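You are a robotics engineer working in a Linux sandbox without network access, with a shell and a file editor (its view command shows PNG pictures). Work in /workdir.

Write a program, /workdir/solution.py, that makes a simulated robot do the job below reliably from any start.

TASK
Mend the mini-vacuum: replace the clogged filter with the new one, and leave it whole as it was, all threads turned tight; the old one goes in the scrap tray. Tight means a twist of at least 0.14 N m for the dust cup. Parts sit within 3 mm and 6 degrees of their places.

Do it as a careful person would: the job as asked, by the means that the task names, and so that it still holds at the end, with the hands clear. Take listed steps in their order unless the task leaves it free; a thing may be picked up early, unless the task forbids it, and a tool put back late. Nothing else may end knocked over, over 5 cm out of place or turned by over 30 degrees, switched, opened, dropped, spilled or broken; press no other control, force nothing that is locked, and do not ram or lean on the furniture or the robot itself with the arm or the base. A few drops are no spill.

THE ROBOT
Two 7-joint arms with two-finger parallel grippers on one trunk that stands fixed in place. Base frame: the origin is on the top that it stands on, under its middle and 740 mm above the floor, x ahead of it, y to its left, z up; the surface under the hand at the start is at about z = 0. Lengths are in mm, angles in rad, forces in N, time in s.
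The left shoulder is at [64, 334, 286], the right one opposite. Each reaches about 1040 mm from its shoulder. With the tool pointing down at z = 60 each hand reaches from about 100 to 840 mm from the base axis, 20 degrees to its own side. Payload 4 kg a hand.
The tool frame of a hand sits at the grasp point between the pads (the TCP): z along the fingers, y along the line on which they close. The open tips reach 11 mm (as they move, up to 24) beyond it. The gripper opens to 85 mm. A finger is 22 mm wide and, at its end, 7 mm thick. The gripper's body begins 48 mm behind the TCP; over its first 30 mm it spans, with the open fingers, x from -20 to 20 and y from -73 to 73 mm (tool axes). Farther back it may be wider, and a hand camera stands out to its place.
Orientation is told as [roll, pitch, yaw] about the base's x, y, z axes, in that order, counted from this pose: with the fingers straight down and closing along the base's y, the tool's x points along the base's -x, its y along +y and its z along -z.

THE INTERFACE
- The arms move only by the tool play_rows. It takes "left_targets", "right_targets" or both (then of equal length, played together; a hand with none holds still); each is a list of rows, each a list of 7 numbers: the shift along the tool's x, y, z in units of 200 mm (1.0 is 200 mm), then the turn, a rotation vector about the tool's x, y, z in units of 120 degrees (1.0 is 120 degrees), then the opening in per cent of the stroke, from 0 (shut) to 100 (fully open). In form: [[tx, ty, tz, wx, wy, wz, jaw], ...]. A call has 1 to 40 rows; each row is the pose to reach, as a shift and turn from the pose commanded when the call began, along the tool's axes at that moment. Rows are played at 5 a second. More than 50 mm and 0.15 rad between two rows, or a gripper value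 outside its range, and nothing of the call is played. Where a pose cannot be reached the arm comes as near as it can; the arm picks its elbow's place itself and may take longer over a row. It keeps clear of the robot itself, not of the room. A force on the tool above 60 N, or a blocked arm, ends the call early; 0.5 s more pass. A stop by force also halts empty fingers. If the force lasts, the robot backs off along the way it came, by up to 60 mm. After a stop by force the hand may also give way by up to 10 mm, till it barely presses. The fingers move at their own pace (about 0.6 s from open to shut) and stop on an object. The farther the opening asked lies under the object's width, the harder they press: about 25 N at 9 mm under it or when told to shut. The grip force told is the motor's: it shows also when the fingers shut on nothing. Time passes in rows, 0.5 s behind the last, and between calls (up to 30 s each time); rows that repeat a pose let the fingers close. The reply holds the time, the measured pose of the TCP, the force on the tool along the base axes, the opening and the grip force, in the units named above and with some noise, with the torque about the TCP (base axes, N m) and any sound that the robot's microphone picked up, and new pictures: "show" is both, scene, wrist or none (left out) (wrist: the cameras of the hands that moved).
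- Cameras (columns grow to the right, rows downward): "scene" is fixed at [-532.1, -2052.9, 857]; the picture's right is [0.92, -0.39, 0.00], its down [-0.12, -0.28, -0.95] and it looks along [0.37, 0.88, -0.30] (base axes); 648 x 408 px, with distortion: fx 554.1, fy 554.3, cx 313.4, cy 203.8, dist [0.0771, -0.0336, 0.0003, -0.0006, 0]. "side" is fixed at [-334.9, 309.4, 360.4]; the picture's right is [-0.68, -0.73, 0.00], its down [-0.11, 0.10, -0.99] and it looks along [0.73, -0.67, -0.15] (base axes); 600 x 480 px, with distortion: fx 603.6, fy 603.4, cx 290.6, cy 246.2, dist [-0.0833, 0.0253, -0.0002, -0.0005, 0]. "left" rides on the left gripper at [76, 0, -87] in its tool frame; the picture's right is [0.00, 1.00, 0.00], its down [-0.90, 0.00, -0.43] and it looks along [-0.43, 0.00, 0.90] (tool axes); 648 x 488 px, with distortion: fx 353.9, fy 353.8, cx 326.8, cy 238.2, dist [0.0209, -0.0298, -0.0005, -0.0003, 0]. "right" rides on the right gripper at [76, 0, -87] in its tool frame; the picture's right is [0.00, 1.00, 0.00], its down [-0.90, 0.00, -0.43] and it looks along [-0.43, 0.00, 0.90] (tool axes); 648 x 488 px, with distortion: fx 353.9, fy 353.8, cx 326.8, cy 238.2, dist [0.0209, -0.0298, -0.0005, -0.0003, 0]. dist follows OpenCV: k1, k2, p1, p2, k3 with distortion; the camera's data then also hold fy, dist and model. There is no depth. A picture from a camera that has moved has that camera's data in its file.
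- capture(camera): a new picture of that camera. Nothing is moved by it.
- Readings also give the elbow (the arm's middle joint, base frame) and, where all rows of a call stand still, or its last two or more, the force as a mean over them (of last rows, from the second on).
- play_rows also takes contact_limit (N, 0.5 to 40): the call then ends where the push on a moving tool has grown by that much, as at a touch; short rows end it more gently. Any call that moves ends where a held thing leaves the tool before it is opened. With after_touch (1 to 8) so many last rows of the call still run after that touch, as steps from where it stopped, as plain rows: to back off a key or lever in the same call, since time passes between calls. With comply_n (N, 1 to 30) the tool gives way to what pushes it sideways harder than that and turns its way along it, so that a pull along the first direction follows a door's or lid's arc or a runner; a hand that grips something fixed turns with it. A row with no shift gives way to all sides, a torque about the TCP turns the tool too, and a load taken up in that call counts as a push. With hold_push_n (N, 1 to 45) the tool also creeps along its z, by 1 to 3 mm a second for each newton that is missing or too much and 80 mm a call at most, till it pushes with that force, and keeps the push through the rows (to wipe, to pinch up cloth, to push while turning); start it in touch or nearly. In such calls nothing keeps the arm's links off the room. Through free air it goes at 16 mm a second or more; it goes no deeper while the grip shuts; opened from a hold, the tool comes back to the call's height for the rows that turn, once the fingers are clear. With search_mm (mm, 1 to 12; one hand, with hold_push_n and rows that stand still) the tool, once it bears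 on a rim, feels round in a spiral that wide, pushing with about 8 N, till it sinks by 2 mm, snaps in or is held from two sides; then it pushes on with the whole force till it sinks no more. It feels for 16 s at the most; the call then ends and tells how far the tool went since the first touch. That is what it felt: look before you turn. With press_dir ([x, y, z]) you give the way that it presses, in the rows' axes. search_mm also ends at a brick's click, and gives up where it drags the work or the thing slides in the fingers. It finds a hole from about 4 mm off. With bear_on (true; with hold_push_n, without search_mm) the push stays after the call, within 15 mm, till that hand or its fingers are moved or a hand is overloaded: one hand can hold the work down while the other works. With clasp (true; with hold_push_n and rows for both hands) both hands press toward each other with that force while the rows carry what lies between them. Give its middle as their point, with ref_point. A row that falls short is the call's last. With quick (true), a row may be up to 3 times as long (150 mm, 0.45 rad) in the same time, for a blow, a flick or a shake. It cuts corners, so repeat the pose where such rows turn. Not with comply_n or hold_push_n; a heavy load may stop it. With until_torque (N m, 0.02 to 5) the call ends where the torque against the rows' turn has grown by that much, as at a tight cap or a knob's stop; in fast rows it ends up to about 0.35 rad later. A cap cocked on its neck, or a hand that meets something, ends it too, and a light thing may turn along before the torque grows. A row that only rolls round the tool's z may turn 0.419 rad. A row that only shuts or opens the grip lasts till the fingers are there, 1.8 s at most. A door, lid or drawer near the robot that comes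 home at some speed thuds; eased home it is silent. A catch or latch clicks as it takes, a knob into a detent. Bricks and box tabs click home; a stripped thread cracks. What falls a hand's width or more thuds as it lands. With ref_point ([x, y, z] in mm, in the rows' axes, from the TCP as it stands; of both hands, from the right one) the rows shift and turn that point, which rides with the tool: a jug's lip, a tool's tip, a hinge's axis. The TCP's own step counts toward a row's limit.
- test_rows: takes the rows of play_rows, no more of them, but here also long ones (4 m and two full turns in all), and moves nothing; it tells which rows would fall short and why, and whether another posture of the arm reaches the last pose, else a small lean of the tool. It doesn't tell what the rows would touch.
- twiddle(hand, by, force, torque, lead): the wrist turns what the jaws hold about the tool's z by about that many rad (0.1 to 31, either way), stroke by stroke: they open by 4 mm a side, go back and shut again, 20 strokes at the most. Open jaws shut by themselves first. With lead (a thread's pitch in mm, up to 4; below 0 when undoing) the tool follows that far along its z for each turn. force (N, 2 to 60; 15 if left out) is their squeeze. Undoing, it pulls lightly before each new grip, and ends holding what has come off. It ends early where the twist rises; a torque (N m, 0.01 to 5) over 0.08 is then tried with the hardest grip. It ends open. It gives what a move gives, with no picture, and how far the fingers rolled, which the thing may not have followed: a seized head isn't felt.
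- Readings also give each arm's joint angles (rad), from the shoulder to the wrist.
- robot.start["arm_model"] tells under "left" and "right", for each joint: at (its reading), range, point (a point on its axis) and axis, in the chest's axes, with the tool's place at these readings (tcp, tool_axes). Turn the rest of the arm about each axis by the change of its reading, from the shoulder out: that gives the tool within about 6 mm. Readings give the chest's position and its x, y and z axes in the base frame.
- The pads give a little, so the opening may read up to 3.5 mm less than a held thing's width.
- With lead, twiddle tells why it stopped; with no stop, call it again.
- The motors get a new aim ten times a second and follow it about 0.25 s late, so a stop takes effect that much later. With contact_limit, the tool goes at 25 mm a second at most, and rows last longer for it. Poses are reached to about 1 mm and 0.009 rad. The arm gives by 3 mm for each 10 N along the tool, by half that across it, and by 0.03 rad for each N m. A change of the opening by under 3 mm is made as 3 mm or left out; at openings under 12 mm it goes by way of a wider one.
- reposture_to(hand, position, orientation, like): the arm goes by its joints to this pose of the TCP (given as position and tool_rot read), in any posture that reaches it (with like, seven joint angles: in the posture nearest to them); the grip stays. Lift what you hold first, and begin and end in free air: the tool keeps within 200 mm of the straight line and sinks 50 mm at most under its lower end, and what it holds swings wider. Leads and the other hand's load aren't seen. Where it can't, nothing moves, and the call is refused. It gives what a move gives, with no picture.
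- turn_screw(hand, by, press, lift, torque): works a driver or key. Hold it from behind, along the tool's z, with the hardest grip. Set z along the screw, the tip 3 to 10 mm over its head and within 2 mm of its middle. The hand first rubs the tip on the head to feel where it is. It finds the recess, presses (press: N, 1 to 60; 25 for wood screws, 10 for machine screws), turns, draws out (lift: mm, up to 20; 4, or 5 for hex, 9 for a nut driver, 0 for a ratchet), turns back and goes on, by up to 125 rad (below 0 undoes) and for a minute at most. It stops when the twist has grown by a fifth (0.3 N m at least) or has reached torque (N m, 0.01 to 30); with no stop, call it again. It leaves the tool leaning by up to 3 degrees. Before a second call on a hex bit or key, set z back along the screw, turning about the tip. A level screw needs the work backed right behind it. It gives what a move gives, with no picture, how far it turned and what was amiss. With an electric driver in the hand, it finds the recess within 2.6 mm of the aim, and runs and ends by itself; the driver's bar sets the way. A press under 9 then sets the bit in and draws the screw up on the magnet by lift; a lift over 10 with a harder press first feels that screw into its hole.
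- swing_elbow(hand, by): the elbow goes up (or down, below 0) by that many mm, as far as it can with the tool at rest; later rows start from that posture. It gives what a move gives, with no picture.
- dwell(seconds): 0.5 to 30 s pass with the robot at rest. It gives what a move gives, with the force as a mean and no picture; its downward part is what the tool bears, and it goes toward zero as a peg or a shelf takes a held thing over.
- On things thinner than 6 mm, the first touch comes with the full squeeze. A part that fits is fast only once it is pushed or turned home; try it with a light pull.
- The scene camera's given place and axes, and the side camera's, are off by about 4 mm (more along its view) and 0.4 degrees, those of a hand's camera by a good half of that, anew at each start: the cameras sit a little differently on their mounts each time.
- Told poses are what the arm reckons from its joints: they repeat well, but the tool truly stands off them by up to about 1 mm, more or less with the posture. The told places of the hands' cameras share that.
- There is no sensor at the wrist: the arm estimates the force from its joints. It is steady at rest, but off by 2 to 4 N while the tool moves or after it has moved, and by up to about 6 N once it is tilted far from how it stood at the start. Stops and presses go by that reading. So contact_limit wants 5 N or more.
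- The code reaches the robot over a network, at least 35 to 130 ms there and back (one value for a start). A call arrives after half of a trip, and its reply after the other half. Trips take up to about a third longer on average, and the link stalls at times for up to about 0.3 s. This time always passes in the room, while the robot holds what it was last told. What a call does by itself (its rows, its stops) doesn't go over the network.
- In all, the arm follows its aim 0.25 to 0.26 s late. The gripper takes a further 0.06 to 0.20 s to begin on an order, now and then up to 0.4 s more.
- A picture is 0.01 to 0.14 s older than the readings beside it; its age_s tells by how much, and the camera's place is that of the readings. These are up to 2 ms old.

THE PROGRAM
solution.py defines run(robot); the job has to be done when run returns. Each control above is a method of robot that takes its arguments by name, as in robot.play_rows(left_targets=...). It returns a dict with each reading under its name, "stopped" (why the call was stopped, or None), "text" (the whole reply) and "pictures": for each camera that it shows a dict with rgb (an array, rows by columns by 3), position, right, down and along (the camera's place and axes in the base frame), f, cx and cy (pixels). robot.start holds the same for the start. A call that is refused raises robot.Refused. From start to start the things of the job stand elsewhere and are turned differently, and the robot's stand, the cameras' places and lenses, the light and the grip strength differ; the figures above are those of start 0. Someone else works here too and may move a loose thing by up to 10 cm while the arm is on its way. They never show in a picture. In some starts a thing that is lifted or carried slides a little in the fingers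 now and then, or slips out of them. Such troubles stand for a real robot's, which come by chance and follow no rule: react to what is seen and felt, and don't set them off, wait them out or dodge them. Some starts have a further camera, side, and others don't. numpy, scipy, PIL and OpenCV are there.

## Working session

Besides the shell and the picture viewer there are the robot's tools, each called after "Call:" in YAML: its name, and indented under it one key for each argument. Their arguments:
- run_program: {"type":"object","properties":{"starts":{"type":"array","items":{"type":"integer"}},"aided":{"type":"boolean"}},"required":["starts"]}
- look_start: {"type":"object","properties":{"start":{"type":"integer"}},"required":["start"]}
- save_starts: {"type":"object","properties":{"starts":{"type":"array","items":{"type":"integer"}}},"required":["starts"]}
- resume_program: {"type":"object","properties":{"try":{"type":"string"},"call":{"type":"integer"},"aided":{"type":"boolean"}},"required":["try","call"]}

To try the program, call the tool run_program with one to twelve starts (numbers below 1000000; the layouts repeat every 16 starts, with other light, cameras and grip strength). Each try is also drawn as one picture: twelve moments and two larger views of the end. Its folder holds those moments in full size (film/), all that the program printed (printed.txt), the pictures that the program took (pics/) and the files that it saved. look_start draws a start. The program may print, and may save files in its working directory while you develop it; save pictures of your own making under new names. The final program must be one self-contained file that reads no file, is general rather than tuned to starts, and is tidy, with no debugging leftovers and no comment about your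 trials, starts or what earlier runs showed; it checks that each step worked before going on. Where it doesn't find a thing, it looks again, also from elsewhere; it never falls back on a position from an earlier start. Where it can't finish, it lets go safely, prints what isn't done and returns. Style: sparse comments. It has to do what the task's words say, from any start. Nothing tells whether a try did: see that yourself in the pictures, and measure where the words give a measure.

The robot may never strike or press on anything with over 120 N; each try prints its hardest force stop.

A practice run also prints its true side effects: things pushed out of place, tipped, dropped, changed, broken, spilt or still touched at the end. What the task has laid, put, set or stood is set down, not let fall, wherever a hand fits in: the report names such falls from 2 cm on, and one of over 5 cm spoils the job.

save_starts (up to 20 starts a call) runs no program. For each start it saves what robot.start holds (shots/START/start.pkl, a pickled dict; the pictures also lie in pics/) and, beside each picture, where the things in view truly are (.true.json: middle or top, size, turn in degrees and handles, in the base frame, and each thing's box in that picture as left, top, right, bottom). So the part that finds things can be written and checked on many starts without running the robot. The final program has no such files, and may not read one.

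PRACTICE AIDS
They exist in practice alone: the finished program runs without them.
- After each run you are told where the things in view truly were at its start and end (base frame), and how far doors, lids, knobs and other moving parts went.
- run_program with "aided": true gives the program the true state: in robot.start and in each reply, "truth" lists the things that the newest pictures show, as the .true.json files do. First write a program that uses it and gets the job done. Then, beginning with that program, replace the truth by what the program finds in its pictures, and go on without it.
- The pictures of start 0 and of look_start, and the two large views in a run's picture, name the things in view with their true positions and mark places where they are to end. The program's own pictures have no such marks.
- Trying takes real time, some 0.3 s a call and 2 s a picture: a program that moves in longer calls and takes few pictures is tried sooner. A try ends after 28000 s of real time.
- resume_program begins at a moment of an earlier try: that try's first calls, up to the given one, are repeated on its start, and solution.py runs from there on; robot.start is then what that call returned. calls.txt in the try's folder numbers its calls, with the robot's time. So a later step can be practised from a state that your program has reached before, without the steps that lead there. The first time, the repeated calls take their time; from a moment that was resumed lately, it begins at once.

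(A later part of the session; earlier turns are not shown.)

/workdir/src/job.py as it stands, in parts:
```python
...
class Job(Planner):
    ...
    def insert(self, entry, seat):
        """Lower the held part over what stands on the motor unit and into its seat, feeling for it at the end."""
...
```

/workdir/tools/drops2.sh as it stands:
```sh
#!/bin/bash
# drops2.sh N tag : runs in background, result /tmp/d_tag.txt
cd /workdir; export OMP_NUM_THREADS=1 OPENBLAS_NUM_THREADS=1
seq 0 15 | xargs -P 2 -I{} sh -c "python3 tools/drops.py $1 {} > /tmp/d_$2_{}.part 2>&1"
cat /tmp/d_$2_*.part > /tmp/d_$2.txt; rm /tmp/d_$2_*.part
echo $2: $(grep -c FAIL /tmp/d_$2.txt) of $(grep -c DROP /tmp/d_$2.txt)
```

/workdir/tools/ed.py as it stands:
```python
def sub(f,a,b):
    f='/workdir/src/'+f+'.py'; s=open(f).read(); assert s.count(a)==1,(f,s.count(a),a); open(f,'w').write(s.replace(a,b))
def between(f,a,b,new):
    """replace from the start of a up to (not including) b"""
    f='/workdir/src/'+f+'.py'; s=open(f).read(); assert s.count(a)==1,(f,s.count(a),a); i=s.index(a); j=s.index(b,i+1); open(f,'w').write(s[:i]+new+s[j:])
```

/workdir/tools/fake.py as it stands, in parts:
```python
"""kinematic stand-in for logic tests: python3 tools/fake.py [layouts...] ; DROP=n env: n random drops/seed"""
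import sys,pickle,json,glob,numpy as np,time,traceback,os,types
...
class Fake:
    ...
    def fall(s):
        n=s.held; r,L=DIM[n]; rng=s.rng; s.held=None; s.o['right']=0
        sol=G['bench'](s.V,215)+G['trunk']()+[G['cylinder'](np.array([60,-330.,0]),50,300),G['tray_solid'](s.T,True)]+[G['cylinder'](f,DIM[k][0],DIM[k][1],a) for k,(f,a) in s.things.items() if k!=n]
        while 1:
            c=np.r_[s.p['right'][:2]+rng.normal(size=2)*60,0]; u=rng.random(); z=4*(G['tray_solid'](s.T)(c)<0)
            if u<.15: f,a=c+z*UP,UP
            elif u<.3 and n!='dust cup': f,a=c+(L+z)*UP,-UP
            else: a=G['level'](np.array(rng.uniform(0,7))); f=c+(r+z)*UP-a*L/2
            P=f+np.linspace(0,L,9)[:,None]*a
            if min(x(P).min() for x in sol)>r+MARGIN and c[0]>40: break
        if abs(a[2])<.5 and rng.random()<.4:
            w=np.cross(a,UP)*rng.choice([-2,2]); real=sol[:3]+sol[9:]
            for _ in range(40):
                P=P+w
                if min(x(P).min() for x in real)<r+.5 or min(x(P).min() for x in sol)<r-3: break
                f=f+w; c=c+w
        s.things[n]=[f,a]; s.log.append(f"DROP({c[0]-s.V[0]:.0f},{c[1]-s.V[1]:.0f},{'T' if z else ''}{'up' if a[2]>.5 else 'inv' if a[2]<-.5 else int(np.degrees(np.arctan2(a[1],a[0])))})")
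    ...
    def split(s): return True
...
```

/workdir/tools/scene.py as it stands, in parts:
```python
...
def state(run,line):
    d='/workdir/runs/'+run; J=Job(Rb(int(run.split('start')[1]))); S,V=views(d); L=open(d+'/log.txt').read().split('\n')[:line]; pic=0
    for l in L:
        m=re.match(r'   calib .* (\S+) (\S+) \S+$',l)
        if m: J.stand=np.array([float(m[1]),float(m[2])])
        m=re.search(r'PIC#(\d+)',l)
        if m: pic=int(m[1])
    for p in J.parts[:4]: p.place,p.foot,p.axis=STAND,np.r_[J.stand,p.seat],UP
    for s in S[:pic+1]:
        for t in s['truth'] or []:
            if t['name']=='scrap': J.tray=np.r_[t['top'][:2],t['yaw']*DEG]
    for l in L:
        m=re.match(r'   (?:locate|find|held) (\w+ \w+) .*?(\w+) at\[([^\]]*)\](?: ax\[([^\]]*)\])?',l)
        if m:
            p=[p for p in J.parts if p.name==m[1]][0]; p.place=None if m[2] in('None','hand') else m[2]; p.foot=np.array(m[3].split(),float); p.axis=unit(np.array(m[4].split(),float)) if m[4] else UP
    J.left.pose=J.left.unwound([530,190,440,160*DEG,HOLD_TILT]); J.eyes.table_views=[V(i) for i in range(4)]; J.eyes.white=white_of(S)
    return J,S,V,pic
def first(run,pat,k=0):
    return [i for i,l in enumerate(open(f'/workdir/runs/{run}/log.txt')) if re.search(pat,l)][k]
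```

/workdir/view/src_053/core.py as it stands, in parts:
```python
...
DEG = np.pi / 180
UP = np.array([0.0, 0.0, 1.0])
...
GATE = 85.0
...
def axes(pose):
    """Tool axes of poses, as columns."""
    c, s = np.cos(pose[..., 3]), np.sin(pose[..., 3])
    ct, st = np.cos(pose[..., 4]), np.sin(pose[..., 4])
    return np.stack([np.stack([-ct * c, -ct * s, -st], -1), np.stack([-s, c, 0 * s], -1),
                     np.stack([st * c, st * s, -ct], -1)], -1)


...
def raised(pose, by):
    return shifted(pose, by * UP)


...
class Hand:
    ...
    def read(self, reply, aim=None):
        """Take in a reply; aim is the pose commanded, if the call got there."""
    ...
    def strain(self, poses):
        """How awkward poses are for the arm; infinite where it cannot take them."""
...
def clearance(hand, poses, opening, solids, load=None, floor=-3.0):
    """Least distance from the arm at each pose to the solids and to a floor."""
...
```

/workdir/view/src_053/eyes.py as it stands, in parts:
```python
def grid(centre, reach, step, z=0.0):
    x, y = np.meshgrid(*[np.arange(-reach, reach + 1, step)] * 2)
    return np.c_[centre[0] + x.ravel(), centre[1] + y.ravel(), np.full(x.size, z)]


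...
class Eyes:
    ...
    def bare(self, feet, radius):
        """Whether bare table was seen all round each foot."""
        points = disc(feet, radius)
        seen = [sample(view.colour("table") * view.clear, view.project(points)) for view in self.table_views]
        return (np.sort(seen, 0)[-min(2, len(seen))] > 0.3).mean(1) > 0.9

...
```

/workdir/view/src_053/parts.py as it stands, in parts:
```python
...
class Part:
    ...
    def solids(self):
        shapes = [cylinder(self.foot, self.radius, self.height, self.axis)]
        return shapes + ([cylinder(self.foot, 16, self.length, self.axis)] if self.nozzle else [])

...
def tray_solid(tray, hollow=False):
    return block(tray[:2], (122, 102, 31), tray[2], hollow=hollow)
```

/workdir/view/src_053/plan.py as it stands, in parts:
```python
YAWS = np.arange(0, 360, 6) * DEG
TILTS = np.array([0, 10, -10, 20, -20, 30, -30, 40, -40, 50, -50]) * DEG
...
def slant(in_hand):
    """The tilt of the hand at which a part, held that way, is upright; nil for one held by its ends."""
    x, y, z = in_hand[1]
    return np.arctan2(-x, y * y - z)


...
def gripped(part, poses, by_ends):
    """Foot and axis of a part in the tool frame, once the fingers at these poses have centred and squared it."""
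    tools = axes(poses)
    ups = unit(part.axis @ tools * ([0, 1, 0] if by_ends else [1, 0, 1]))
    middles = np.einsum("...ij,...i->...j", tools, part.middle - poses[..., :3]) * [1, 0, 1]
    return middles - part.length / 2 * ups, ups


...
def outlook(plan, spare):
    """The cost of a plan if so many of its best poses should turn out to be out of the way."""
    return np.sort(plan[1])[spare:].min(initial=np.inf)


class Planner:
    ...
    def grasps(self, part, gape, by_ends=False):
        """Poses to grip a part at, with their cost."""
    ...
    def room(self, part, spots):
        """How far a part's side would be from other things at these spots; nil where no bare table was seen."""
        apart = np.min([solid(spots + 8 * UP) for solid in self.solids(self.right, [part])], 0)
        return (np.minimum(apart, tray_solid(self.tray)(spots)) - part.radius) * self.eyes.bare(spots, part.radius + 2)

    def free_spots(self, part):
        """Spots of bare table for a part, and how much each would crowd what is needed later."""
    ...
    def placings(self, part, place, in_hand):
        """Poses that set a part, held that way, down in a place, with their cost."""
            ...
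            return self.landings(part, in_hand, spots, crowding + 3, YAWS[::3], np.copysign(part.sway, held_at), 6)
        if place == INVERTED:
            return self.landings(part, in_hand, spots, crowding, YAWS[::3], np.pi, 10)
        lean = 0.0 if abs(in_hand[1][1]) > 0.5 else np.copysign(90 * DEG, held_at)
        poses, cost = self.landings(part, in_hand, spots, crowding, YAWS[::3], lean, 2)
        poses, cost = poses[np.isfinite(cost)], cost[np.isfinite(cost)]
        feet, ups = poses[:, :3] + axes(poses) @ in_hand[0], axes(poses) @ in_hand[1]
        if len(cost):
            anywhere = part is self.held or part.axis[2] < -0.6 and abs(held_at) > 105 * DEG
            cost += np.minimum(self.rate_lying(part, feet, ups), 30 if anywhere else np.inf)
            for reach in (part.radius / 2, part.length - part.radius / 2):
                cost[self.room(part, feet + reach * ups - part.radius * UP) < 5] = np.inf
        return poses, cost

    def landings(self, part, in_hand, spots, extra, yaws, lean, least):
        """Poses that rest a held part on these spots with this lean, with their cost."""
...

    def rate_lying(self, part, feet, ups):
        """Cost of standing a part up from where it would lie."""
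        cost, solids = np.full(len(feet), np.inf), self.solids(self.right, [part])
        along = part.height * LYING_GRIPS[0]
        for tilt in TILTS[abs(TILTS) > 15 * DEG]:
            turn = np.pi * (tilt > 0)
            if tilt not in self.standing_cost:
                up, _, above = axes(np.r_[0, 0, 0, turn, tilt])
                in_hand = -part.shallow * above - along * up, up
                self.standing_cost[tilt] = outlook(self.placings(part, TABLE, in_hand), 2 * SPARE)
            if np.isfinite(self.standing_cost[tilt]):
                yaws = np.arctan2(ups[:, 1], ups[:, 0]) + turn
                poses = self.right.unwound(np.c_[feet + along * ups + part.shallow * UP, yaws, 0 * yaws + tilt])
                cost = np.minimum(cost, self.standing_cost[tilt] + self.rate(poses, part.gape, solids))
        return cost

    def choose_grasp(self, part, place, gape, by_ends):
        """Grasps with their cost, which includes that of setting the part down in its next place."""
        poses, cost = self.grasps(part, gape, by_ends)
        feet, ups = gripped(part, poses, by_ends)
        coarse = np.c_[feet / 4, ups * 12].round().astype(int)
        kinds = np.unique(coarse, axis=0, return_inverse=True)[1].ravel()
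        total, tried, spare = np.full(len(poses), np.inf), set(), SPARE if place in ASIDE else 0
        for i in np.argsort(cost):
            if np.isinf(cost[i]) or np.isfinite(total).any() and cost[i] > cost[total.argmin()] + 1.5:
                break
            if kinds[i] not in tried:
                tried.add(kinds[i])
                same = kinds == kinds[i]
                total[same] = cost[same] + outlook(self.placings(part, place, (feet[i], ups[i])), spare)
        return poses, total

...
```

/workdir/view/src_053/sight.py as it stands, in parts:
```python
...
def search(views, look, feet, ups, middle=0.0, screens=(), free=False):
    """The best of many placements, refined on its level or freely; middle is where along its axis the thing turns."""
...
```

View /workdir/runs/054_start557/film.png

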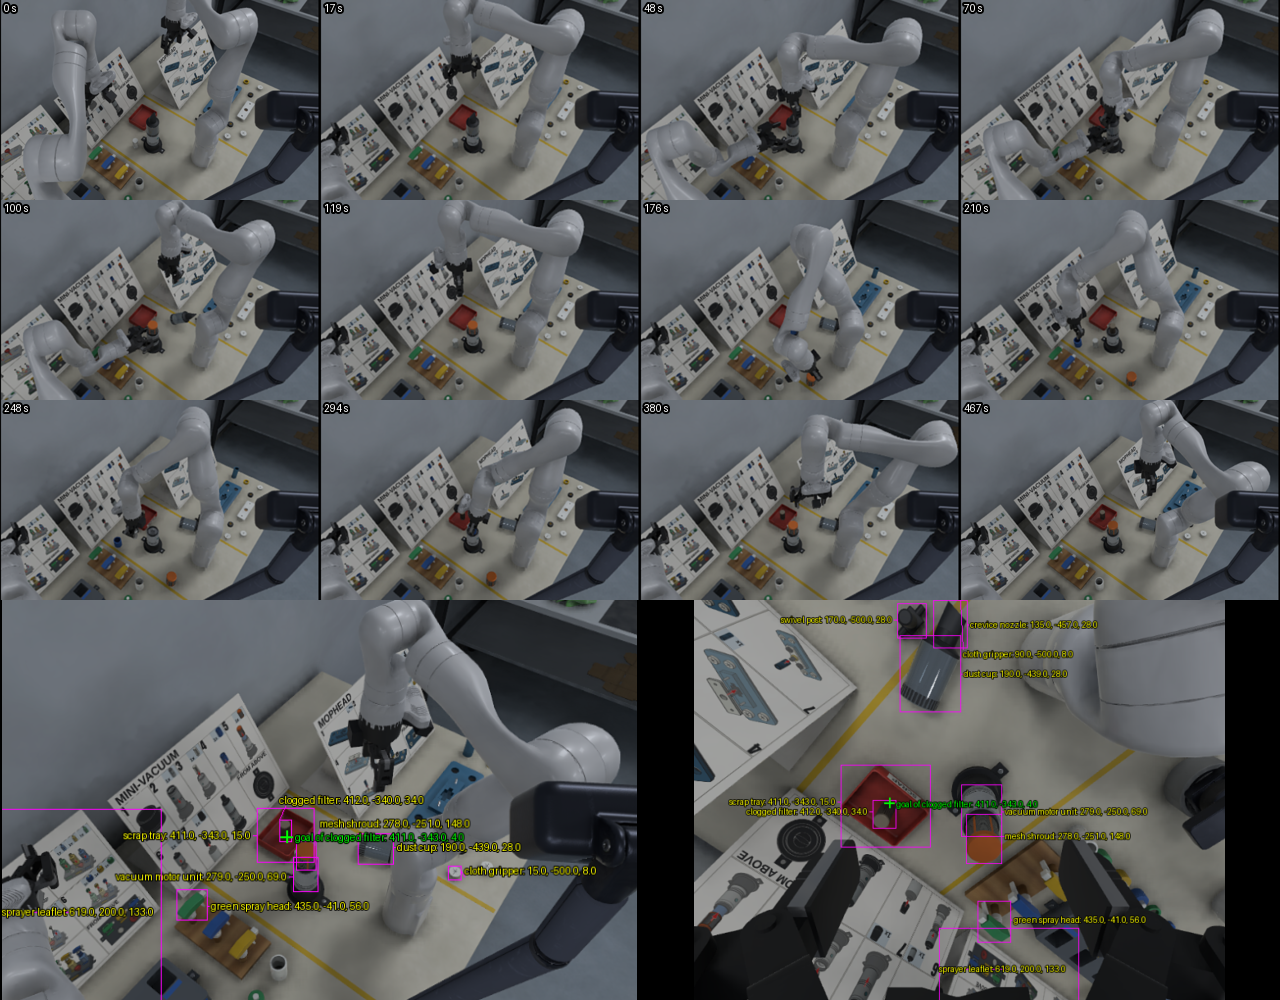

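```bash
cd /workdir && grep -n "Trying\|find dust" runs/054_start557/log.txt | cut -c1-150 | head; cat > /tmp/why.py <<'EOF'
import sys; sys.path.insert(0,'/workdir/tools')
from scene import *
run=sys.argv[1]; name=sys.argv[2]
J,S,V,pic=state(run,first(run,'cannot get at'))
p=getattr(J,name); print(J.stand,p.foot,p.axis,p.place,[(q.name[:4],q.place) for q in J.parts])
for gape,be in p.grips:
    poses,cost=J.grasps(p,gape,be); ok=np.isfinite(cost); print('gape',gape,ok.sum(),'of',len(ok))
    for q,c in sorted(zip(poses[ok].tolist(),cost[ok]),key=lambda x:x[1])[:8]: print('   ',np.round(q[:3]),np.round(np.array(q[3:])/DEG),round(c,1))
    st=np.maximum(J.right.strain(poses),J.right.strain(raised(poses,GATE))); f=np.isfinite(st); print('  reachable',f.sum())
    sol=J.solids(J.right,[p]); cl=np.array([np.min([clearance(J.right,raised(poses[f],u),gape,[s],floor=-99) for u in (0,40,85)],0) for s in sol])
    for i in np.argsort(-cl.min(0))[:8]: print('   ',poses[f][i][:3].round(),(poses[f][i][3:]/DEG).round(),'room %.0f solid %d'%(cl[:,i].min(),cl[:,i].argmin()),'self %.0f'%clearance(J.right,poses[f][i][None],gape,p.solids())[0])
    for place in (TABLE,FLAT): J.standing_cost={}; print(' ',place,np.min(J.choose_grasp(p,place,gape,be)[1]))
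EOF
python3 /tmp/why.py 054_start557 cup | head -50
```

```text
46:Trying again: the dust cup slipped out of the fingers.
66:   find dust cup True table at[239.5 -421.9 28.0] ax[-0.95 -0.31 0.00]
216:Trying again: the hand cannot get at the dust cup.
232:   find dust cup True table at[239.5 -421.9 28.0] ax[-0.95 -0.32 0.00]
233:Trying again: the hand cannot get at the dust cup.
248:   find dust cup True table at[239.2 -421.4 28.0] ax[-0.95 -0.32 0.00]
249:Trying again: the hand cannot get at the dust cup.
264:   find dust cup True table at[239.1 -421.7 28.0] ax[-0.95 -0.31 0.00]
265:Trying again: the hand cannot get at the dust cup.
280:   find dust cup True table at[239.3 -421.6 28.0] ax[-0.95 -0.32 0.00]
[ 280.3 -249.7] [ 239.5 -421.9   28. ] [-0.95 -0.31  0.  ] table [('dust', 'table'), ('mesh', 'stand'), ('foam', 'stand'), ('clog', 'tray'), ('new ', 'stand')]
gape 74 15 of 264
    [ 215. -430.   36.] [198.  30.] 5.2
    [ 215. -430.   36.] [198.  40.] 5.7
    [ 215. -430.   36.] [198.  20.] 5.8
    [ 215. -430.   36.] [198.  50.] 6.2
    [ 198. -433.   36.] [216.  40.] 7.6
    [ 214. -428.   36.] [216.  40.] 7.7
    [ 186. -437.   36.] [216.  50.] 7.9
    [ 215. -429.   36.] [216.  30.] 8.0
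  reachable 41
    [ 215. -429.   36.] [216.  30.] room 25 solid 9 self 3
    [ 214. -428.   36.] [216.  40.] room 24 solid 9 self 2
    [ 214. -427.   36.] [216.  50.] room 18 solid 5 self 0
    [ 215. -430.   36.] [198.  20.] room 13 solid 9 self 8
    [ 215. -430.   36.] [198.  30.] room 12 solid 9 self 8
    [ 215. -430.   36.] [198.  40.] room 12 solid 9 self 8
    [ 215. -430.   36.] [198.  50.] room 11 solid 9 self 2
    [ 198. -434.   36.] [216.  30.] room 9 solid 9 self 3Traceback (most recent call last):
  File "/tmp/why.py", line 12, in <module>
    for place in (TABLE,FLAT): J.standing_cost={}; print(' ',place,np.min(J.choose_grasp(p,place,gape,be)[1]))
                                                                          ~~~~~~~~~~~~~~^^^^^^^^^^^^^^^^^
  File "sol", line 1035, in choose_grasp
  File "sol", line 977, in placings
  File "sol", line 956, in free_spots
  File "sol", line 951, in room
  File "sol", line 683, in tray_solid
TypeError: 'NoneType' object is not subscriptable
```

```bash
cd /workdir && python3 - <<'EOF'
p='tools/scene.py'; s=open(p).read()
s=s.replace('''    for l in L:
        m=re.match(r'   (?:locate|find|held)''','''    if J.tray is None:
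        for l in L:
            m=re.match(r'   search 39015 (\\S+) (\\S+) (\\S+) \\S+ \\| (\\S+) (\\S+)',l)
            if m and float(m[1])>.5: J.tray=np.array([float(m[2]),float(m[3]),np.arctan2(float(m[5]),float(m[4]))])
    for l in L:
        m=re.match(r'   (?:locate|find|held)''')
open(p,'w').write(s)
EOF
cat >> /tmp/why.py <<'EOF'
J.standing_cost={}
poses,cost=J.grasps(p,p.gape); ok=np.flatnonzero(np.isfinite(cost)); feet,ups=gripped(p,poses,False)
spots,cr=J.free_spots(p); print('spots',len(spots),(spots[:,:2]-J.stand).round().astype(int).tolist()[::4])
for i in ok[np.argsort(cost[ok])][:8]:
    ih=feet[i],ups[i]; lean=np.copysign(90*DEG,slant(ih)); q,c=J.landings(p,ih,spots,cr,YAWS[::3],lean,2); q=q[np.isfinite(c)]
    f,u=q[:,:3]+axes(q)@ih[0],axes(q)@ih[1]
    rl=np.isfinite(J.rate_lying(p,f,u)) if len(q) else []
    rm=np.all([J.room(p,f+reach*u-p.radius*UP)>=5 for reach in (p.radius/2,p.length-p.radius/2)],0) if len(q) else []
    print(poses[i][:3].round(),(poses[i][3:]/DEG).round(),'slant %.0f'%(slant(ih)/DEG),'landings',len(q),'standable',np.sum(rl),'room',np.sum(rm),'both',np.sum(np.logical_and(rl,rm)))
print({round(k/DEG):round(v,1) for k,v in J.standing_cost.items()})
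EOF
python3 /tmp/why.py 054_start557 cup | grep -v "room .* solid" | cut -c1-900 | head -50
```

```text
[ 280.3 -249.7] [ 239.5 -421.9   28. ] [-0.95 -0.31  0.  ] table [('dust', 'table'), ('mesh', 'stand'), ('foam', 'stand'), ('clog', 'tray'), ('new ', 'stand')]
gape 74 14 of 264
    [ 215. -430.   36.] [198.  30.] 5.2
    [ 215. -430.   36.] [198.  20.] 5.8
    [ 215. -430.   36.] [198.  40.] 5.8
    [ 198. -433.   36.] [216.  40.] 7.6
    [ 214. -428.   36.] [216.  40.] 7.7
    [ 186. -437.   36.] [216.  50.] 7.9
    [ 215. -429.   36.] [216.  30.] 8.0
    [ 198. -433.   36.] [216.  50.] 8.2
  reachable 41
  table inf
  flat inf
gape 65 5 of 264
    [ 215. -430.   36.] [198.  30.] 5.5
    [ 199. -435.   36.] [198.  30.] 5.8
    [ 215. -430.   36.] [198.  20.] 6.0
    [ 215. -430.   36.] [198.  40.] 6.0
    [ 199. -435.   36.] [198.  40.] 6.3
  reachable 41
  table inf
  flat inf
spots 172 [[-172, -170], [-116, -170], [-60, -170], [-4, -170], [-144, -156], [-88, -156], [-32, -156], [24, -156], [-102, -142], [-46, -142], [10, -142], [-116, -128], [-60, -128], [-4, -128], [-116, -114], [-60, -114], [-4, -114], [-116, -100], [-60, -100], [-4, -100], [-116, -86], [-60, -86], [-116, -72], [-60, -72], [-74, -58], [-144, -16], [-144, -2], [-158, 12], [-172, 26], [-116, 26], [-172, 40], [-116, 40], [-172, 54], [-116, 54], [-172, 68], [-116, 68], [-60, 68], [108, 68], [-172, 82], [-116, 82], [-60, 82], [52, 82], [108, 82]]
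[ 215. -430.   36.] [198.  30.] slant 120 landings 426 standable 20 room 178 both 0
[ 215. -430.   36.] [198.  20.] slant 110 landings 553 standable 48 room 201 both 0
[ 215. -430.   36.] [198.  40.] slant 130 landings 235 standable 1 room 105 both 1
[ 198. -433.   36.] [216.  40.] slant 130 landings 335 standable 3 room 133 both 0
[ 214. -428.   36.] [216.  40.] slant 130 landings 244 standable 2 room 108 both 1
[ 186. -437.   36.] [216.  50.] slant 140 landings 228 standable 2 room 89 both 1
[ 215. -429.   36.] [216.  30.] slant 120 landings 432 standable 21 room 179 both 0
[ 198. -433.   36.] [216.  50.] slant 140 landings 170 standable 2 room 73 both 2
{20: np.float64(inf), -20: np.float64(inf), 30: np.float64(inf), -30: np.float64(5.4), 40: np.float64(8.5), -40: np.float64(4.3), 50: np.float64(7.2), -50: np.float64(3.4)}
```

```bash
cd /workdir && sed -i 's/^p=getattr(J,name);/J.eyes.table_views+=[V(i) for i in range(pic+1,pic+5)] if len(sys.argv)>3 else []\np=getattr(J,name);/' /tmp/why.py && python3 /tmp/why.py 054_start557 cup more | grep -v "room .* solid" | cut -c1-900 | tail -22; cat tools/drops.py
```

```text
  reachable 41
  table inf
  flat inf
gape 65 5 of 264
    [ 215. -430.   36.] [198.  30.] 5.5
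    [ 199. -435.   36.] [198.  30.] 5.8
    [ 215. -430.   36.] [198.  20.] 6.0
    [ 215. -430.   36.] [198.  40.] 6.0
    [ 199. -435.   36.] [198.  40.] 6.3
  reachable 41
  table inf
  flat inf
spots 172 [[-172, -170], [-116, -170], [-60, -170], [-4, -170], [-144, -156], [-88, -156], [-32, -156], [24, -156], [-102, -142], [-46, -142], [10, -142], [-116, -128], [-60, -128], [-4, -128], [-116, -114], [-60, -114], [-4, -114], [-116, -100], [-60, -100], [-4, -100], [-116, -86], [-60, -86], [-116, -72], [-60, -72], [-74, -58], [-144, -16], [-144, -2], [-158, 12], [-172, 26], [-116, 26], [-172, 40], [-116, 40], [-172, 54], [-116, 54], [-172, 68], [-116, 68], [-60, 68], [108, 68], [-172, 82], [-116, 82], [-60, 82], [52, 82], [108, 82]]
[ 215. -430.   36.] [198.  30.] slant 120 landings 426 standable 20 room 178 both 0
[ 215. -430.   36.] [198.  20.] slant 110 landings 553 standable 48 room 201 both 0
[ 215. -430.   36.] [198.  40.] slant 130 landings 235 standable 1 room 105 both 1
[ 198. -433.   36.] [216.  40.] slant 130 landings 335 standable 3 room 133 both 0
[ 214. -428.   36.] [216.  40.] slant 130 landings 244 standable 2 room 108 both 1
[ 186. -437.   36.] [216.  50.] slant 140 landings 228 standable 2 room 89 both 1
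[ 215. -429.   36.] [216.  30.] slant 120 landings 432 standable 21 room 179 both 0
[ 198. -433.   36.] [216.  50.] slant 140 landings 170 standable 2 room 73 both 2
{20: np.float64(inf), -20: np.float64(inf), 30: np.float64(inf), -30: np.float64(5.4), 40: np.float64(8.5), -40: np.float64(4.3), 50: np.float64(7.2), -50: np.float64(3.4)}
"""python3 tools/drops.py N layout [take seed]: N random drops at each carry, with diagnosis"""
import sys,os; sys.path.insert(0,'/workdir/tools'); os.environ.setdefault('MARGIN','2')
from fake import *
N=int(sys.argv[1]); J=G['Job']; rec=J.recover; note=[]; ONLY=tuple(map(int,sys.argv[3:5])); me={}
def recover(s,t):
    if 'no clear way' in str(t) or 'cannot get' in str(t):
        if os.environ.get('DEBUG'): exec(open(os.environ['DEBUG']).read(),{**G,'J':s,'np':np,'print':print}); sys.stdout.flush(); os._exit(0)
        if s.held: d=f"held {s.held.name[:3]} slant {np.degrees(G['slant'](s.in_hand)):.0f} T{np.isfinite(s.placings(s.held,'table',s.in_hand)[1]).sum()} F{np.isfinite(s.placings(s.held,'flat',s.in_hand)[1]).sum()}"
        else:
            p=s.last; d=f"{p.name[:3]} g{[int(np.isfinite(s.grasps(p,*g)[1]).sum()) for g in p.grips]}"
        note.append(d+' '+str(t)[:14])
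        if len(note)>(1 if 'clear' in str(t) else 0): raise t
    rec(s,t)
J.recover=recover; adv=J.advance
class Over(BaseException): pass
def advance(s,p,place):
    s.last=p
    if me and p.name==me['part'] and (p.axis[2]>.99 and possible(s.choose_grasp(p,'stand' if p is not s.old else 'tray',p.gape,False))): raise Over
    adv(s,p,place)
    if me and p.name==me['part'] and p.place=='tray' and p is s.old: raise Over
possible=G['possible']; J.advance=advance
arr=J.arrange
def arrange(s,*goals):
    if me and not me.get('in'):
        me['in']=1; p=[p for p in s.parts if p.name==me['part']][0]
    arr(s,*goals)
seek=J.seek
def seek_(s,p):
    seek(s,p)
    if me and not me.get('in'):
        me['in']=1; s.arrange((p,'tray' if p is s.old else 'stand')); raise Over
J.seek=seek_
def split(s):
    for seed in range(N):
        if ONLY and ONLY!=(s.takes,seed): continue
        pid=os.fork()
        if not pid: me.update(part=s.held,tag=f'{I} {s.takes} {seed}',r=s,t=time.time()); s.rng=np.random.default_rng([I,s.takes,seed]); s.drop=None; s.log=[s.held[:3]]; return True
        os.waitpid(pid,0)
    return False
Fake.split=split
I=int(sys.argv[2]); err=''
try: r,err,o=go(I,*layout(I),list(range(1,10)))
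except Over: pass
if me: print(me['tag'],f"{time.time()-me['t']:.0f}s",' '.join([x for x in me['r'].log if x[0]!='['][:9]),'||',*note[-1:],err[:400],flush=True); os._exit(0)
if err: print('MAIN',err)
```

```bash
cd /workdir && cat > /tmp/map.py <<'EOF'
import sys; sys.path.insert(0,'/workdir/tools')
from scene import *
run='054_start557'; J,S,V,pic=state(run,first(run,'cannot get at')); p=J.cup
print(pic,len(S),len(J.eyes.table_views))
spots=grid(J.stand+(10,-30),182,14); n=int(len(spots)**.5)
apart=np.minimum(np.min([s(spots+8*UP) for s in J.solids(J.right,[p])],0),tray_solid(J.tray)(spots))-p.radius
b0=J.eyes.bare(spots,p.radius+2); J.eyes.table_views+=[V(i) for i in range(pic+1,pic+5)]; b1=J.eyes.bare(spots,p.radius+2)
for r in range(n)[::-1]: print('%5d'%(spots[r*n,1]-J.stand[1]),''.join('#' if apart[i]<5 else '+' if apart[i]<=14 else '.' if b0[i] else 'n' if b1[i] else '?' for i in range(r*n,r*n+n)))
EOF
python3 /tmp/map.py
```

```text
44 61 4
  152 ?+#########################
  138 ?+#########################
  124 ?+#########################
  110 ?+++++++++++++++++++++++###
   96 ????????????????????????###
   82 ...........++++.........###
   68 .........+######+.......###
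   54 .....++++########++++...###
   40 .....+##############+...###
   26 .....+##############+...###
   12 .....+##############++++###
   -2 +....+#####################
  -16 ##...+#####################
  -30 ##+..+#####################
  -44 ###+.+#####################
  -58 ###+....+##################
  -72 ###+.....+#####+###########
  -86 ###+.......+++.+###########
 -100 ###+............###########
 -114 ###+............###########
 -128 ##+.............###########
 -142 ##+.............###########
 -156 #+..............###########
 -170 ................###########
 -184 ????????????????#######+###
 -198 ++++++++++??????????????###
 -212 #########+++++++++++++++###
```

```bash
cd /workdir && cat > /tmp/land.py <<'EOF'
import glob,re,numpy as np,collections
R=collections.defaultdict(list)
for d in sorted(glob.glob('/workdir/runs/0[345]*_start*')):
    try: L=open(d+'/log.txt').read().split('\n')
    except Exception: continue
    st=None
    for i,l in enumerate(L):
        m=re.match(r'   calib .* (\S+) (\S+) \S+$',l)
        if m: st=np.array([float(m[1]),float(m[2])])
        m=re.match(r'Trying again: the (\w+ \w+) slipped',l)
        if m and 'travel' in L[i-1]:
            p=np.array(re.search(r'p\[([^\]]*)\]',L[i-1])[1].split(),float)
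            for k in L[i:i+60]:
                f=re.match(r'   find '+m[1]+r' True (\w+) at\[([^\]]*)\](?: ax\[([^\]]*)\])?',k)
                if f:
                    a=np.array(f[3].split(),float) if f[3] else np.array([0,0,1.]); c=np.array(f[2].split(),float)+a*{'dust cup':65,'foam sleeve':22}.get(m[1],30)
                    R[m[1]].append((np.hypot(*(c-p)[:2]),a[2],p[2],*(c[:2]-st))); break
for k,v in R.items():
    v=np.array(v); print(k,len(v),'dist',np.sort(v[:,0]).round().astype(int).tolist(),'up',(v[:,1]>.9).sum(),'inv',(v[:,1]<-.9).sum())
print(np.array(R['dust cup']).round().astype(int).tolist())
EOF
python3 /tmp/land.py
```

```text
foam sleeve 15 dist [1, 2, 5, 8, 29, 36, 56, 61, 66, 73, 74, 80, 114, 164, 192] up 8 inv 0
clogged filter 17 dist [3, 4, 4, 7, 7, 9, 12, 16, 22, 25, 27, 35, 35, 40, 41, 43, 67] up 10 inv 0
dust cup 13 dist [2, 4, 14, 47, 72, 77, 103, 110, 130, 166, 167, 170, 184] up 2 inv 0
mesh shroud 15 dist [0, 1, 12, 12, 35, 43, 48, 65, 111, 123, 152, 158, 174, 175, 176] up 7 inv 1
new filter 9 dist [13, 25, 28, 37, 45, 52, 64, 78, 229] up 3 inv 0
[[2, 1, 320, 28, -116], [166, 0, 320, 119, -200], [103, 0, 320, -28, -62], [184, 0, 320, 127, -226], [47, 0, 295, 155, -175], [77, 0, 320, -35, -60], [4, 1, 320, 109, -91], [14, 0, 320, 120, -83], [167, 0, 320, 36, -175], [72, 0, 320, 148, -189], [110, 0, 320, 16, -75], [170, 0, 320, 99, 24], [130, 0, 319, -103, -192]]
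```

```bash
cd /workdir && python3 - <<'EOF'
p='tools/fake.py'; s=open(p).read()
s=s.replace("rng.normal(size=2)*60,0]","rng.normal(size=2)*float(os.environ.get('SD',60)),0]")
s=s.replace("and c[0]>40: break","and c[0]>40 and c[1]>s.V[1]-260: break")
open(p,'w').write(s)
p='tools/drops.py'; s=open(p).read()
s=s.replace("list(range(1,10))","eval(os.environ.get('TAKES','list(range(1,10))'))")
open(p,'w').write(s)
EOF
time SD=100 TAKES='[2,9]' bash tools/drops2.sh 4 c0; grep FAIL /tmp/d_c0.txt | cut -c1-130 | head -40
```

```text
c0: 5 of 128
13 2 2 16s dus DROP(-137,47,-155) || dus g[18, 11] the hand canno FAIL Trouble('the hand cannot get at the dust cup')
13 9 0 7s dus DROP(-67,-144,131) || dus g[28, 10] the hand canno FAIL Trouble('the hand cannot get at the dust cup')
13 9 1 0s dus DROP(-152,-124,-107) || dus g[0, 0] the hand canno FAIL Trouble('the hand cannot get at the dust cup')
2 2 1 1s dus DROP(-93,110,-164) || dus g[0, 0] the hand canno FAIL Trouble('the hand cannot get at the dust cup')
9 2 1 1s dus DROP(108,120,5) || dus g[0, 0] the hand canno FAIL Trouble('the hand cannot get at the dust cup')
real	3m16.312s
user	5m31.104s
sys	0m42.075s
```

```bash
cd /workdir && python3 - <<'EOF'
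import sys; sys.path.insert(0,'tools')
from ed import *
sub('plan','''anywhere = part is self.held or part.axis[2] < -0.6 and abs(held_at) > 105 * DEG''','''anywhere = part is self.held or abs(held_at) > 105 * DEG''')
EOF
for a in "13 2 2" "13 9 0"; do SD=100 TAKES='[2,9]' python3 tools/drops.py 4 $a | cut -c1-400; done; python3 /tmp/why.py 054_start557 cup | grep "table \|flat "; SD=100 TAKES='[2,9]' python3 tools/drops.py 10 13 | cut -c1-330
```

```text
13 2 2 33s dus DROP(-137,47,-155) t:dus(-129,51)-156/30_ p:dus(-65,-153)-162/30_ t:dus(-65,-153)-162/30_ p:dus(5,-153)-162/30_ t:dus(5,-153)-162/30_ p:dus(-163,71)-162/30_ t:dus(-163,71)-162/30_ || 
13 9 0 9s dus DROP(-67,-144,131) t:dus(-61,-151)131/30_ p:dus(103,65)162/30_ t:dus(103,65)162/-30_ p:dus(-180,82)-0/60 || 
[ 280.3 -249.7] [ 239.5 -421.9   28. ] [-0.95 -0.31  0.  ] table [('dust', 'table'), ('mesh', 'stand'), ('foam', 'stand'), ('clog', 'tray'), ('new ', 'stand')]
  table inf
  flat 37.76278358044948
  table inf
  flat 38.04282811010968
13 2 0 0s dus DROP(-20,-189,up) || 
13 2 1 1s dus DROP(-64,-140,61) t:dus(-81,-176)-137/50_ p:dus(140,76)-54/-40 || 
13 2 2 32s dus DROP(-137,47,-155) t:dus(-129,51)-156/30_ p:dus(-65,-153)-162/30_ t:dus(-65,-153)-162/30_ p:dus(5,-153)-162/30_ t:dus(5,-153)-162/30_ p:dus(-163,71)-162/30_ t:dus(-163,71)-162/30_ || 
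13 2 3 1s dus DROP(-12,-129,-29) t:dus(-31,-118)151/40_ p:dus(141,76)-54/-50 || 
13 2 4 36s dus DROP(-95,-98,-155) t:dus(-86,-96)-173/30_ p:dus(-148,57)-162/30_ t:dus(-149,57)-162/30_ p:dus(5,-167)-162/30_ t:dus(5,-167)-162/30_ p:dus(-79,-167)-162/30_ t:dus(-79,-167)-162/30_ || 
13 2 5 37s dus DROP(-32,-199,162) t:dus(-23,-201)-180/20_ p:dus(-136,60)-144/20_ t:dus(-136,60)-144/20_ p:dus(-51,-131)162/20_ t:dus(-51,-131)162/20_ p:dus(-93,71)-162/20_ t:dus(-93,71)-162/20_ || 
13 2 6 0s dus DROP(-73,-147,up) || 
13 2 7 0s dus DROP(-54,-118,up) || 
13 2 8 1s dus DROP(11,-109,up) || 
13 2 9 2s dus DROP(-79,-151,-67) t:dus(-78,-154)112/40_ p:dus(141,48)-54/-50 || 
13 9 0 11s dus DROP(-67,-144,131) t:dus(-61,-151)131/30_ p:dus(103,65)162/30_ t:dus(103,65)162/-30_ p:dus(-180,82)-0/60 || 
13 9 1 0s dus DROP(-152,-124,-107) || dus g[0, 0] the hand canno FAIL Trouble('the hand cannot get at the dust cup')
13 9 2 1s dus DROP(52,-177,up) || 
13 9 3 1s dus DROP(19,-200,up) || 
13 9 4 0s dus DROP(9,-131,up) || 
13 9 5 1s dus DROP(-57,-76,168) || dus g[0, 0] the hand canno FAIL Trouble('the hand cannot get at the dust cup')
13 9 6 3s dus DROP(10,-185,-5) t:dus(-12,-181)-167/40_ p:dus(127,76)-54/-50 || 
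13 9 7 3s dus DROP(-75,-197,150) || dus g[2, 1] the hand canno FAIL Trouble('the hand cannot get at the dust cup')
13 9 8 2s dus DROP(-6,-156,36) t:dus(-14,-162)-143/40_ p:dus(127,76)-54/-50 || 
13 9 9 10s dus DROP(-58,-170,94) t:dus(-57,-179)95/30_ p:dus(103,65)162/30_ t:dus(103,65)162/-30_ p:dus(-180,82)-0/60 || 
```

```bash
cd /workdir && python3 - <<'EOF'
import sys; sys.path.insert(0,'tools')
from ed import *
sub('plan','''            anywhere = part is self.held or abs(held_at) > 105 * DEG
            cost += np.minimum(self.rate_lying(part, feet, ups), 30 if anywhere else np.inf)
''','''            steep = abs(held_at) > 105 * DEG
            anywhere = part is self.held or steep and part.axis[2] < -0.6
            cost += np.minimum(self.rate_lying(part, feet, ups, steep), 30 if anywhere else np.inf)
''')
sub('plan','''    def rate_lying(self, part, feet, ups):
        """Cost of standing a part up from where it would lie."""
''','''    def rate_lying(self, part, feet, ups, steep):
        """Cost of standing a part up from where it would lie. After a steep grip, it is a gain already if the part
        can then be taken from straight above and laid down once more."""
''')
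sub('plan','''        for tilt in TILTS[abs(TILTS) > 15 * DEG]:
''','''        self.standing_cost[0] = 15 if steep else np.inf
        for tilt in [0, *TILTS[abs(TILTS) > 15 * DEG]]:
''')
EOF
python3 /tmp/why.py 054_start557 cup | grep "table \|flat "; SD=100 TAKES='[2,9]' python3 tools/drops.py 10 13 | grep -v ",up)" | cut -c1-330
```

```text
[ 280.3 -249.7] [ 239.5 -421.9   28. ] [-0.95 -0.31  0.  ] table [('dust', 'table'), ('mesh', 'stand'), ('foam', 'stand'), ('clog', 'tray'), ('new ', 'stand')]
  table inf
  flat inf
  table inf
  flat inf
13 2 1 1s dus DROP(-64,-140,61) t:dus(-81,-176)-137/50_ p:dus(140,76)-54/-40 || 
13 2 2 24s dus DROP(-137,47,-155) t:new(60,55)-174/10 p:new(-18,-184)180/10 t:dus(-141,46)-138/20_ p:dus(105,69)162/20_ t:dus(117,65)162/-40_ p:dus(-122,-154)-162/50 || 
13 2 3 1s dus DROP(-12,-129,-29) t:dus(-31,-118)151/40_ p:dus(141,76)-54/-50 || 
13 2 4 20s dus DROP(-95,-98,-155) t:new(60,55)-138/20 p:new(-172,96)-108/20 t:dus(-86,-96)-173/30_ p:dus(6,-184)180/30_ t:dus(6,-184)180/20_ p:dus(117,65)162/20_ t:dus(117,65)162/-40_ || 
13 2 5 18s dus DROP(-32,-199,162) t:new(60,55)-138/20 p:new(-172,96)-108/20 t:dus(-23,-201)-180/20_ p:dus(117,65)162/20_ t:dus(117,65)162/-40_ p:dus(-108,-128)180/50 || 
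13 2 9 1s dus DROP(-79,-151,-67) t:dus(-78,-154)112/40_ p:dus(141,48)-54/-50 || 
13 9 0 8s dus DROP(-67,-144,131) t:dus(-61,-151)131/20_ p:dus(117,65)162/20_ t:dus(117,65)162/-40_ p:dus(-166,31)-144/50 || 
13 9 1 0s dus DROP(-152,-124,-107) || dus g[0, 0] the hand canno FAIL Trouble('the hand cannot get at the dust cup')
13 9 5 0s dus DROP(-57,-76,168) || dus g[0, 0] the hand canno FAIL Trouble('the hand cannot get at the dust cup')
13 9 6 1s dus DROP(10,-185,-5) t:dus(-12,-181)-167/40_ p:dus(127,76)-54/-50 || 
13 9 7 2s dus DROP(-75,-197,150) || dus g[2, 1] the hand canno FAIL Trouble('the hand cannot get at the dust cup')
13 9 8 1s dus DROP(-6,-156,36) t:dus(-14,-162)-143/40_ p:dus(127,76)-54/-50 || 
13 9 9 9s dus DROP(-58,-170,94) t:dus(-58,-167)95/20_ p:dus(105,69)162/20_ t:dus(117,65)162/-40_ p:dus(-166,31)-144/50 || Traceback (most recent call last):
  File "/tmp/why.py", line 20, in <module>
    rl=np.isfinite(J.rate_lying(p,f,u)) if len(q) else []
                   ~~~~~~~~~~~~^^^^^^^
TypeError: Planner.rate_lying() missing 1 required positional argument: 'steep'
```

```bash
cd /workdir && python3 - <<'EOF'
import sys; sys.path.insert(0,'tools')
from ed import *
sub('plan','''                total[same] = cost[same] + outlook(self.placings(part, place, (feet[i], ups[i])), spare)
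''','''                plan = self.placings(part, place, (feet[i], ups[i]))
                total[same] = cost[same] + min(outlook(plan, spare), outlook(plan, 0) + 10 if place == FLAT else np.inf)
''')
EOF
sed -i 's/J.rate_lying(p,f,u)/J.rate_lying(p,f,u,True)/' /tmp/why.py; python3 /tmp/why.py 054_start557 cup | grep "table \|flat \|slant"; SD=100 TAKES='[2,9]' python3 tools/drops.py 10 13 | grep -v ",up)" | cut -c1-330
```

```text
[ 280.3 -249.7] [ 239.5 -421.9   28. ] [-0.95 -0.31  0.  ] table [('dust', 'table'), ('mesh', 'stand'), ('foam', 'stand'), ('clog', 'tray'), ('new ', 'stand')]
  table inf
  flat 37.527979659021725
  table inf
  flat 37.732676853743136
[ 215. -430.   36.] [198.  30.] slant 120 landings 426 standable 51 room 178 both 2
[ 215. -430.   36.] [198.  20.] slant 110 landings 553 standable 102 room 201 both 3
[ 215. -430.   36.] [198.  40.] slant 130 landings 235 standable 2 room 105 both 2
[ 198. -433.   36.] [216.  40.] slant 130 landings 335 standable 9 room 133 both 1
[ 214. -428.   36.] [216.  40.] slant 130 landings 244 standable 4 room 108 both 2
[ 186. -437.   36.] [216.  50.] slant 140 landings 228 standable 5 room 89 both 2
[ 215. -429.   36.] [216.  30.] slant 120 landings 432 standable 51 room 179 both 2
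[ 198. -433.   36.] [216.  50.] slant 140 landings 170 standable 3 room 73 both 2
13 2 1 1s dus DROP(-64,-140,61) t:dus(-81,-176)-137/50_ p:dus(140,76)-54/-40 || 
13 2 2 11s dus DROP(-137,47,-155) t:dus(-129,51)-156/30_ p:dus(6,-184)180/30_ t:dus(6,-184)180/10_ p:dus(13,-133)-108/10_ t:dus(9,-145)72/40_ p:dus(152,74)-72/-50 || 
13 2 3 1s dus DROP(-12,-129,-29) t:dus(-31,-118)151/40_ p:dus(141,76)-54/-50 || 
13 2 4 11s dus DROP(-95,-98,-155) t:dus(-86,-96)-173/30_ p:dus(6,-184)180/30_ t:dus(6,-184)180/10_ p:dus(13,-133)-108/10_ t:dus(9,-145)72/40_ p:dus(152,74)-72/-50 || 
13 2 5 5s dus DROP(-32,-199,162) t:dus(-23,-202)-180/10_ p:dus(13,-133)-108/10_ t:dus(9,-145)72/40_ p:dus(152,74)-72/-50 || 
13 2 9 1s dus DROP(-79,-151,-67) t:dus(-78,-154)112/40_ p:dus(141,48)-54/-50 || 
13 9 0 8s dus DROP(-67,-144,131) t:dus(-61,-151)131/20_ p:dus(117,65)162/20_ t:dus(117,65)162/-40_ p:dus(-166,31)-144/50 || 
13 9 1 0s dus DROP(-152,-124,-107) || dus g[0, 0] the hand canno FAIL Trouble('the hand cannot get at the dust cup')
13 9 5 0s dus DROP(-57,-76,168) || dus g[0, 0] the hand canno FAIL Trouble('the hand cannot get at the dust cup')
13 9 6 1s dus DROP(10,-185,-5) t:dus(-12,-181)-167/40_ p:dus(127,76)-54/-50 || 
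13 9 7 8s dus DROP(-75,-197,150) t:dus(-41,-216)168/10_ p:dus(132,56)162/10_ t:dus(103,65)162/-30_ p:dus(-180,82)-0/60 || 
13 9 8 1s dus DROP(-6,-156,36) t:dus(-14,-162)-143/40_ p:dus(127,76)-54/-50 || 
13 9 9 9s dus DROP(-58,-170,94) t:dus(-58,-167)95/20_ p:dus(105,69)162/20_ t:dus(117,65)162/-40_ p:dus(-166,31)-144/50 || 
```

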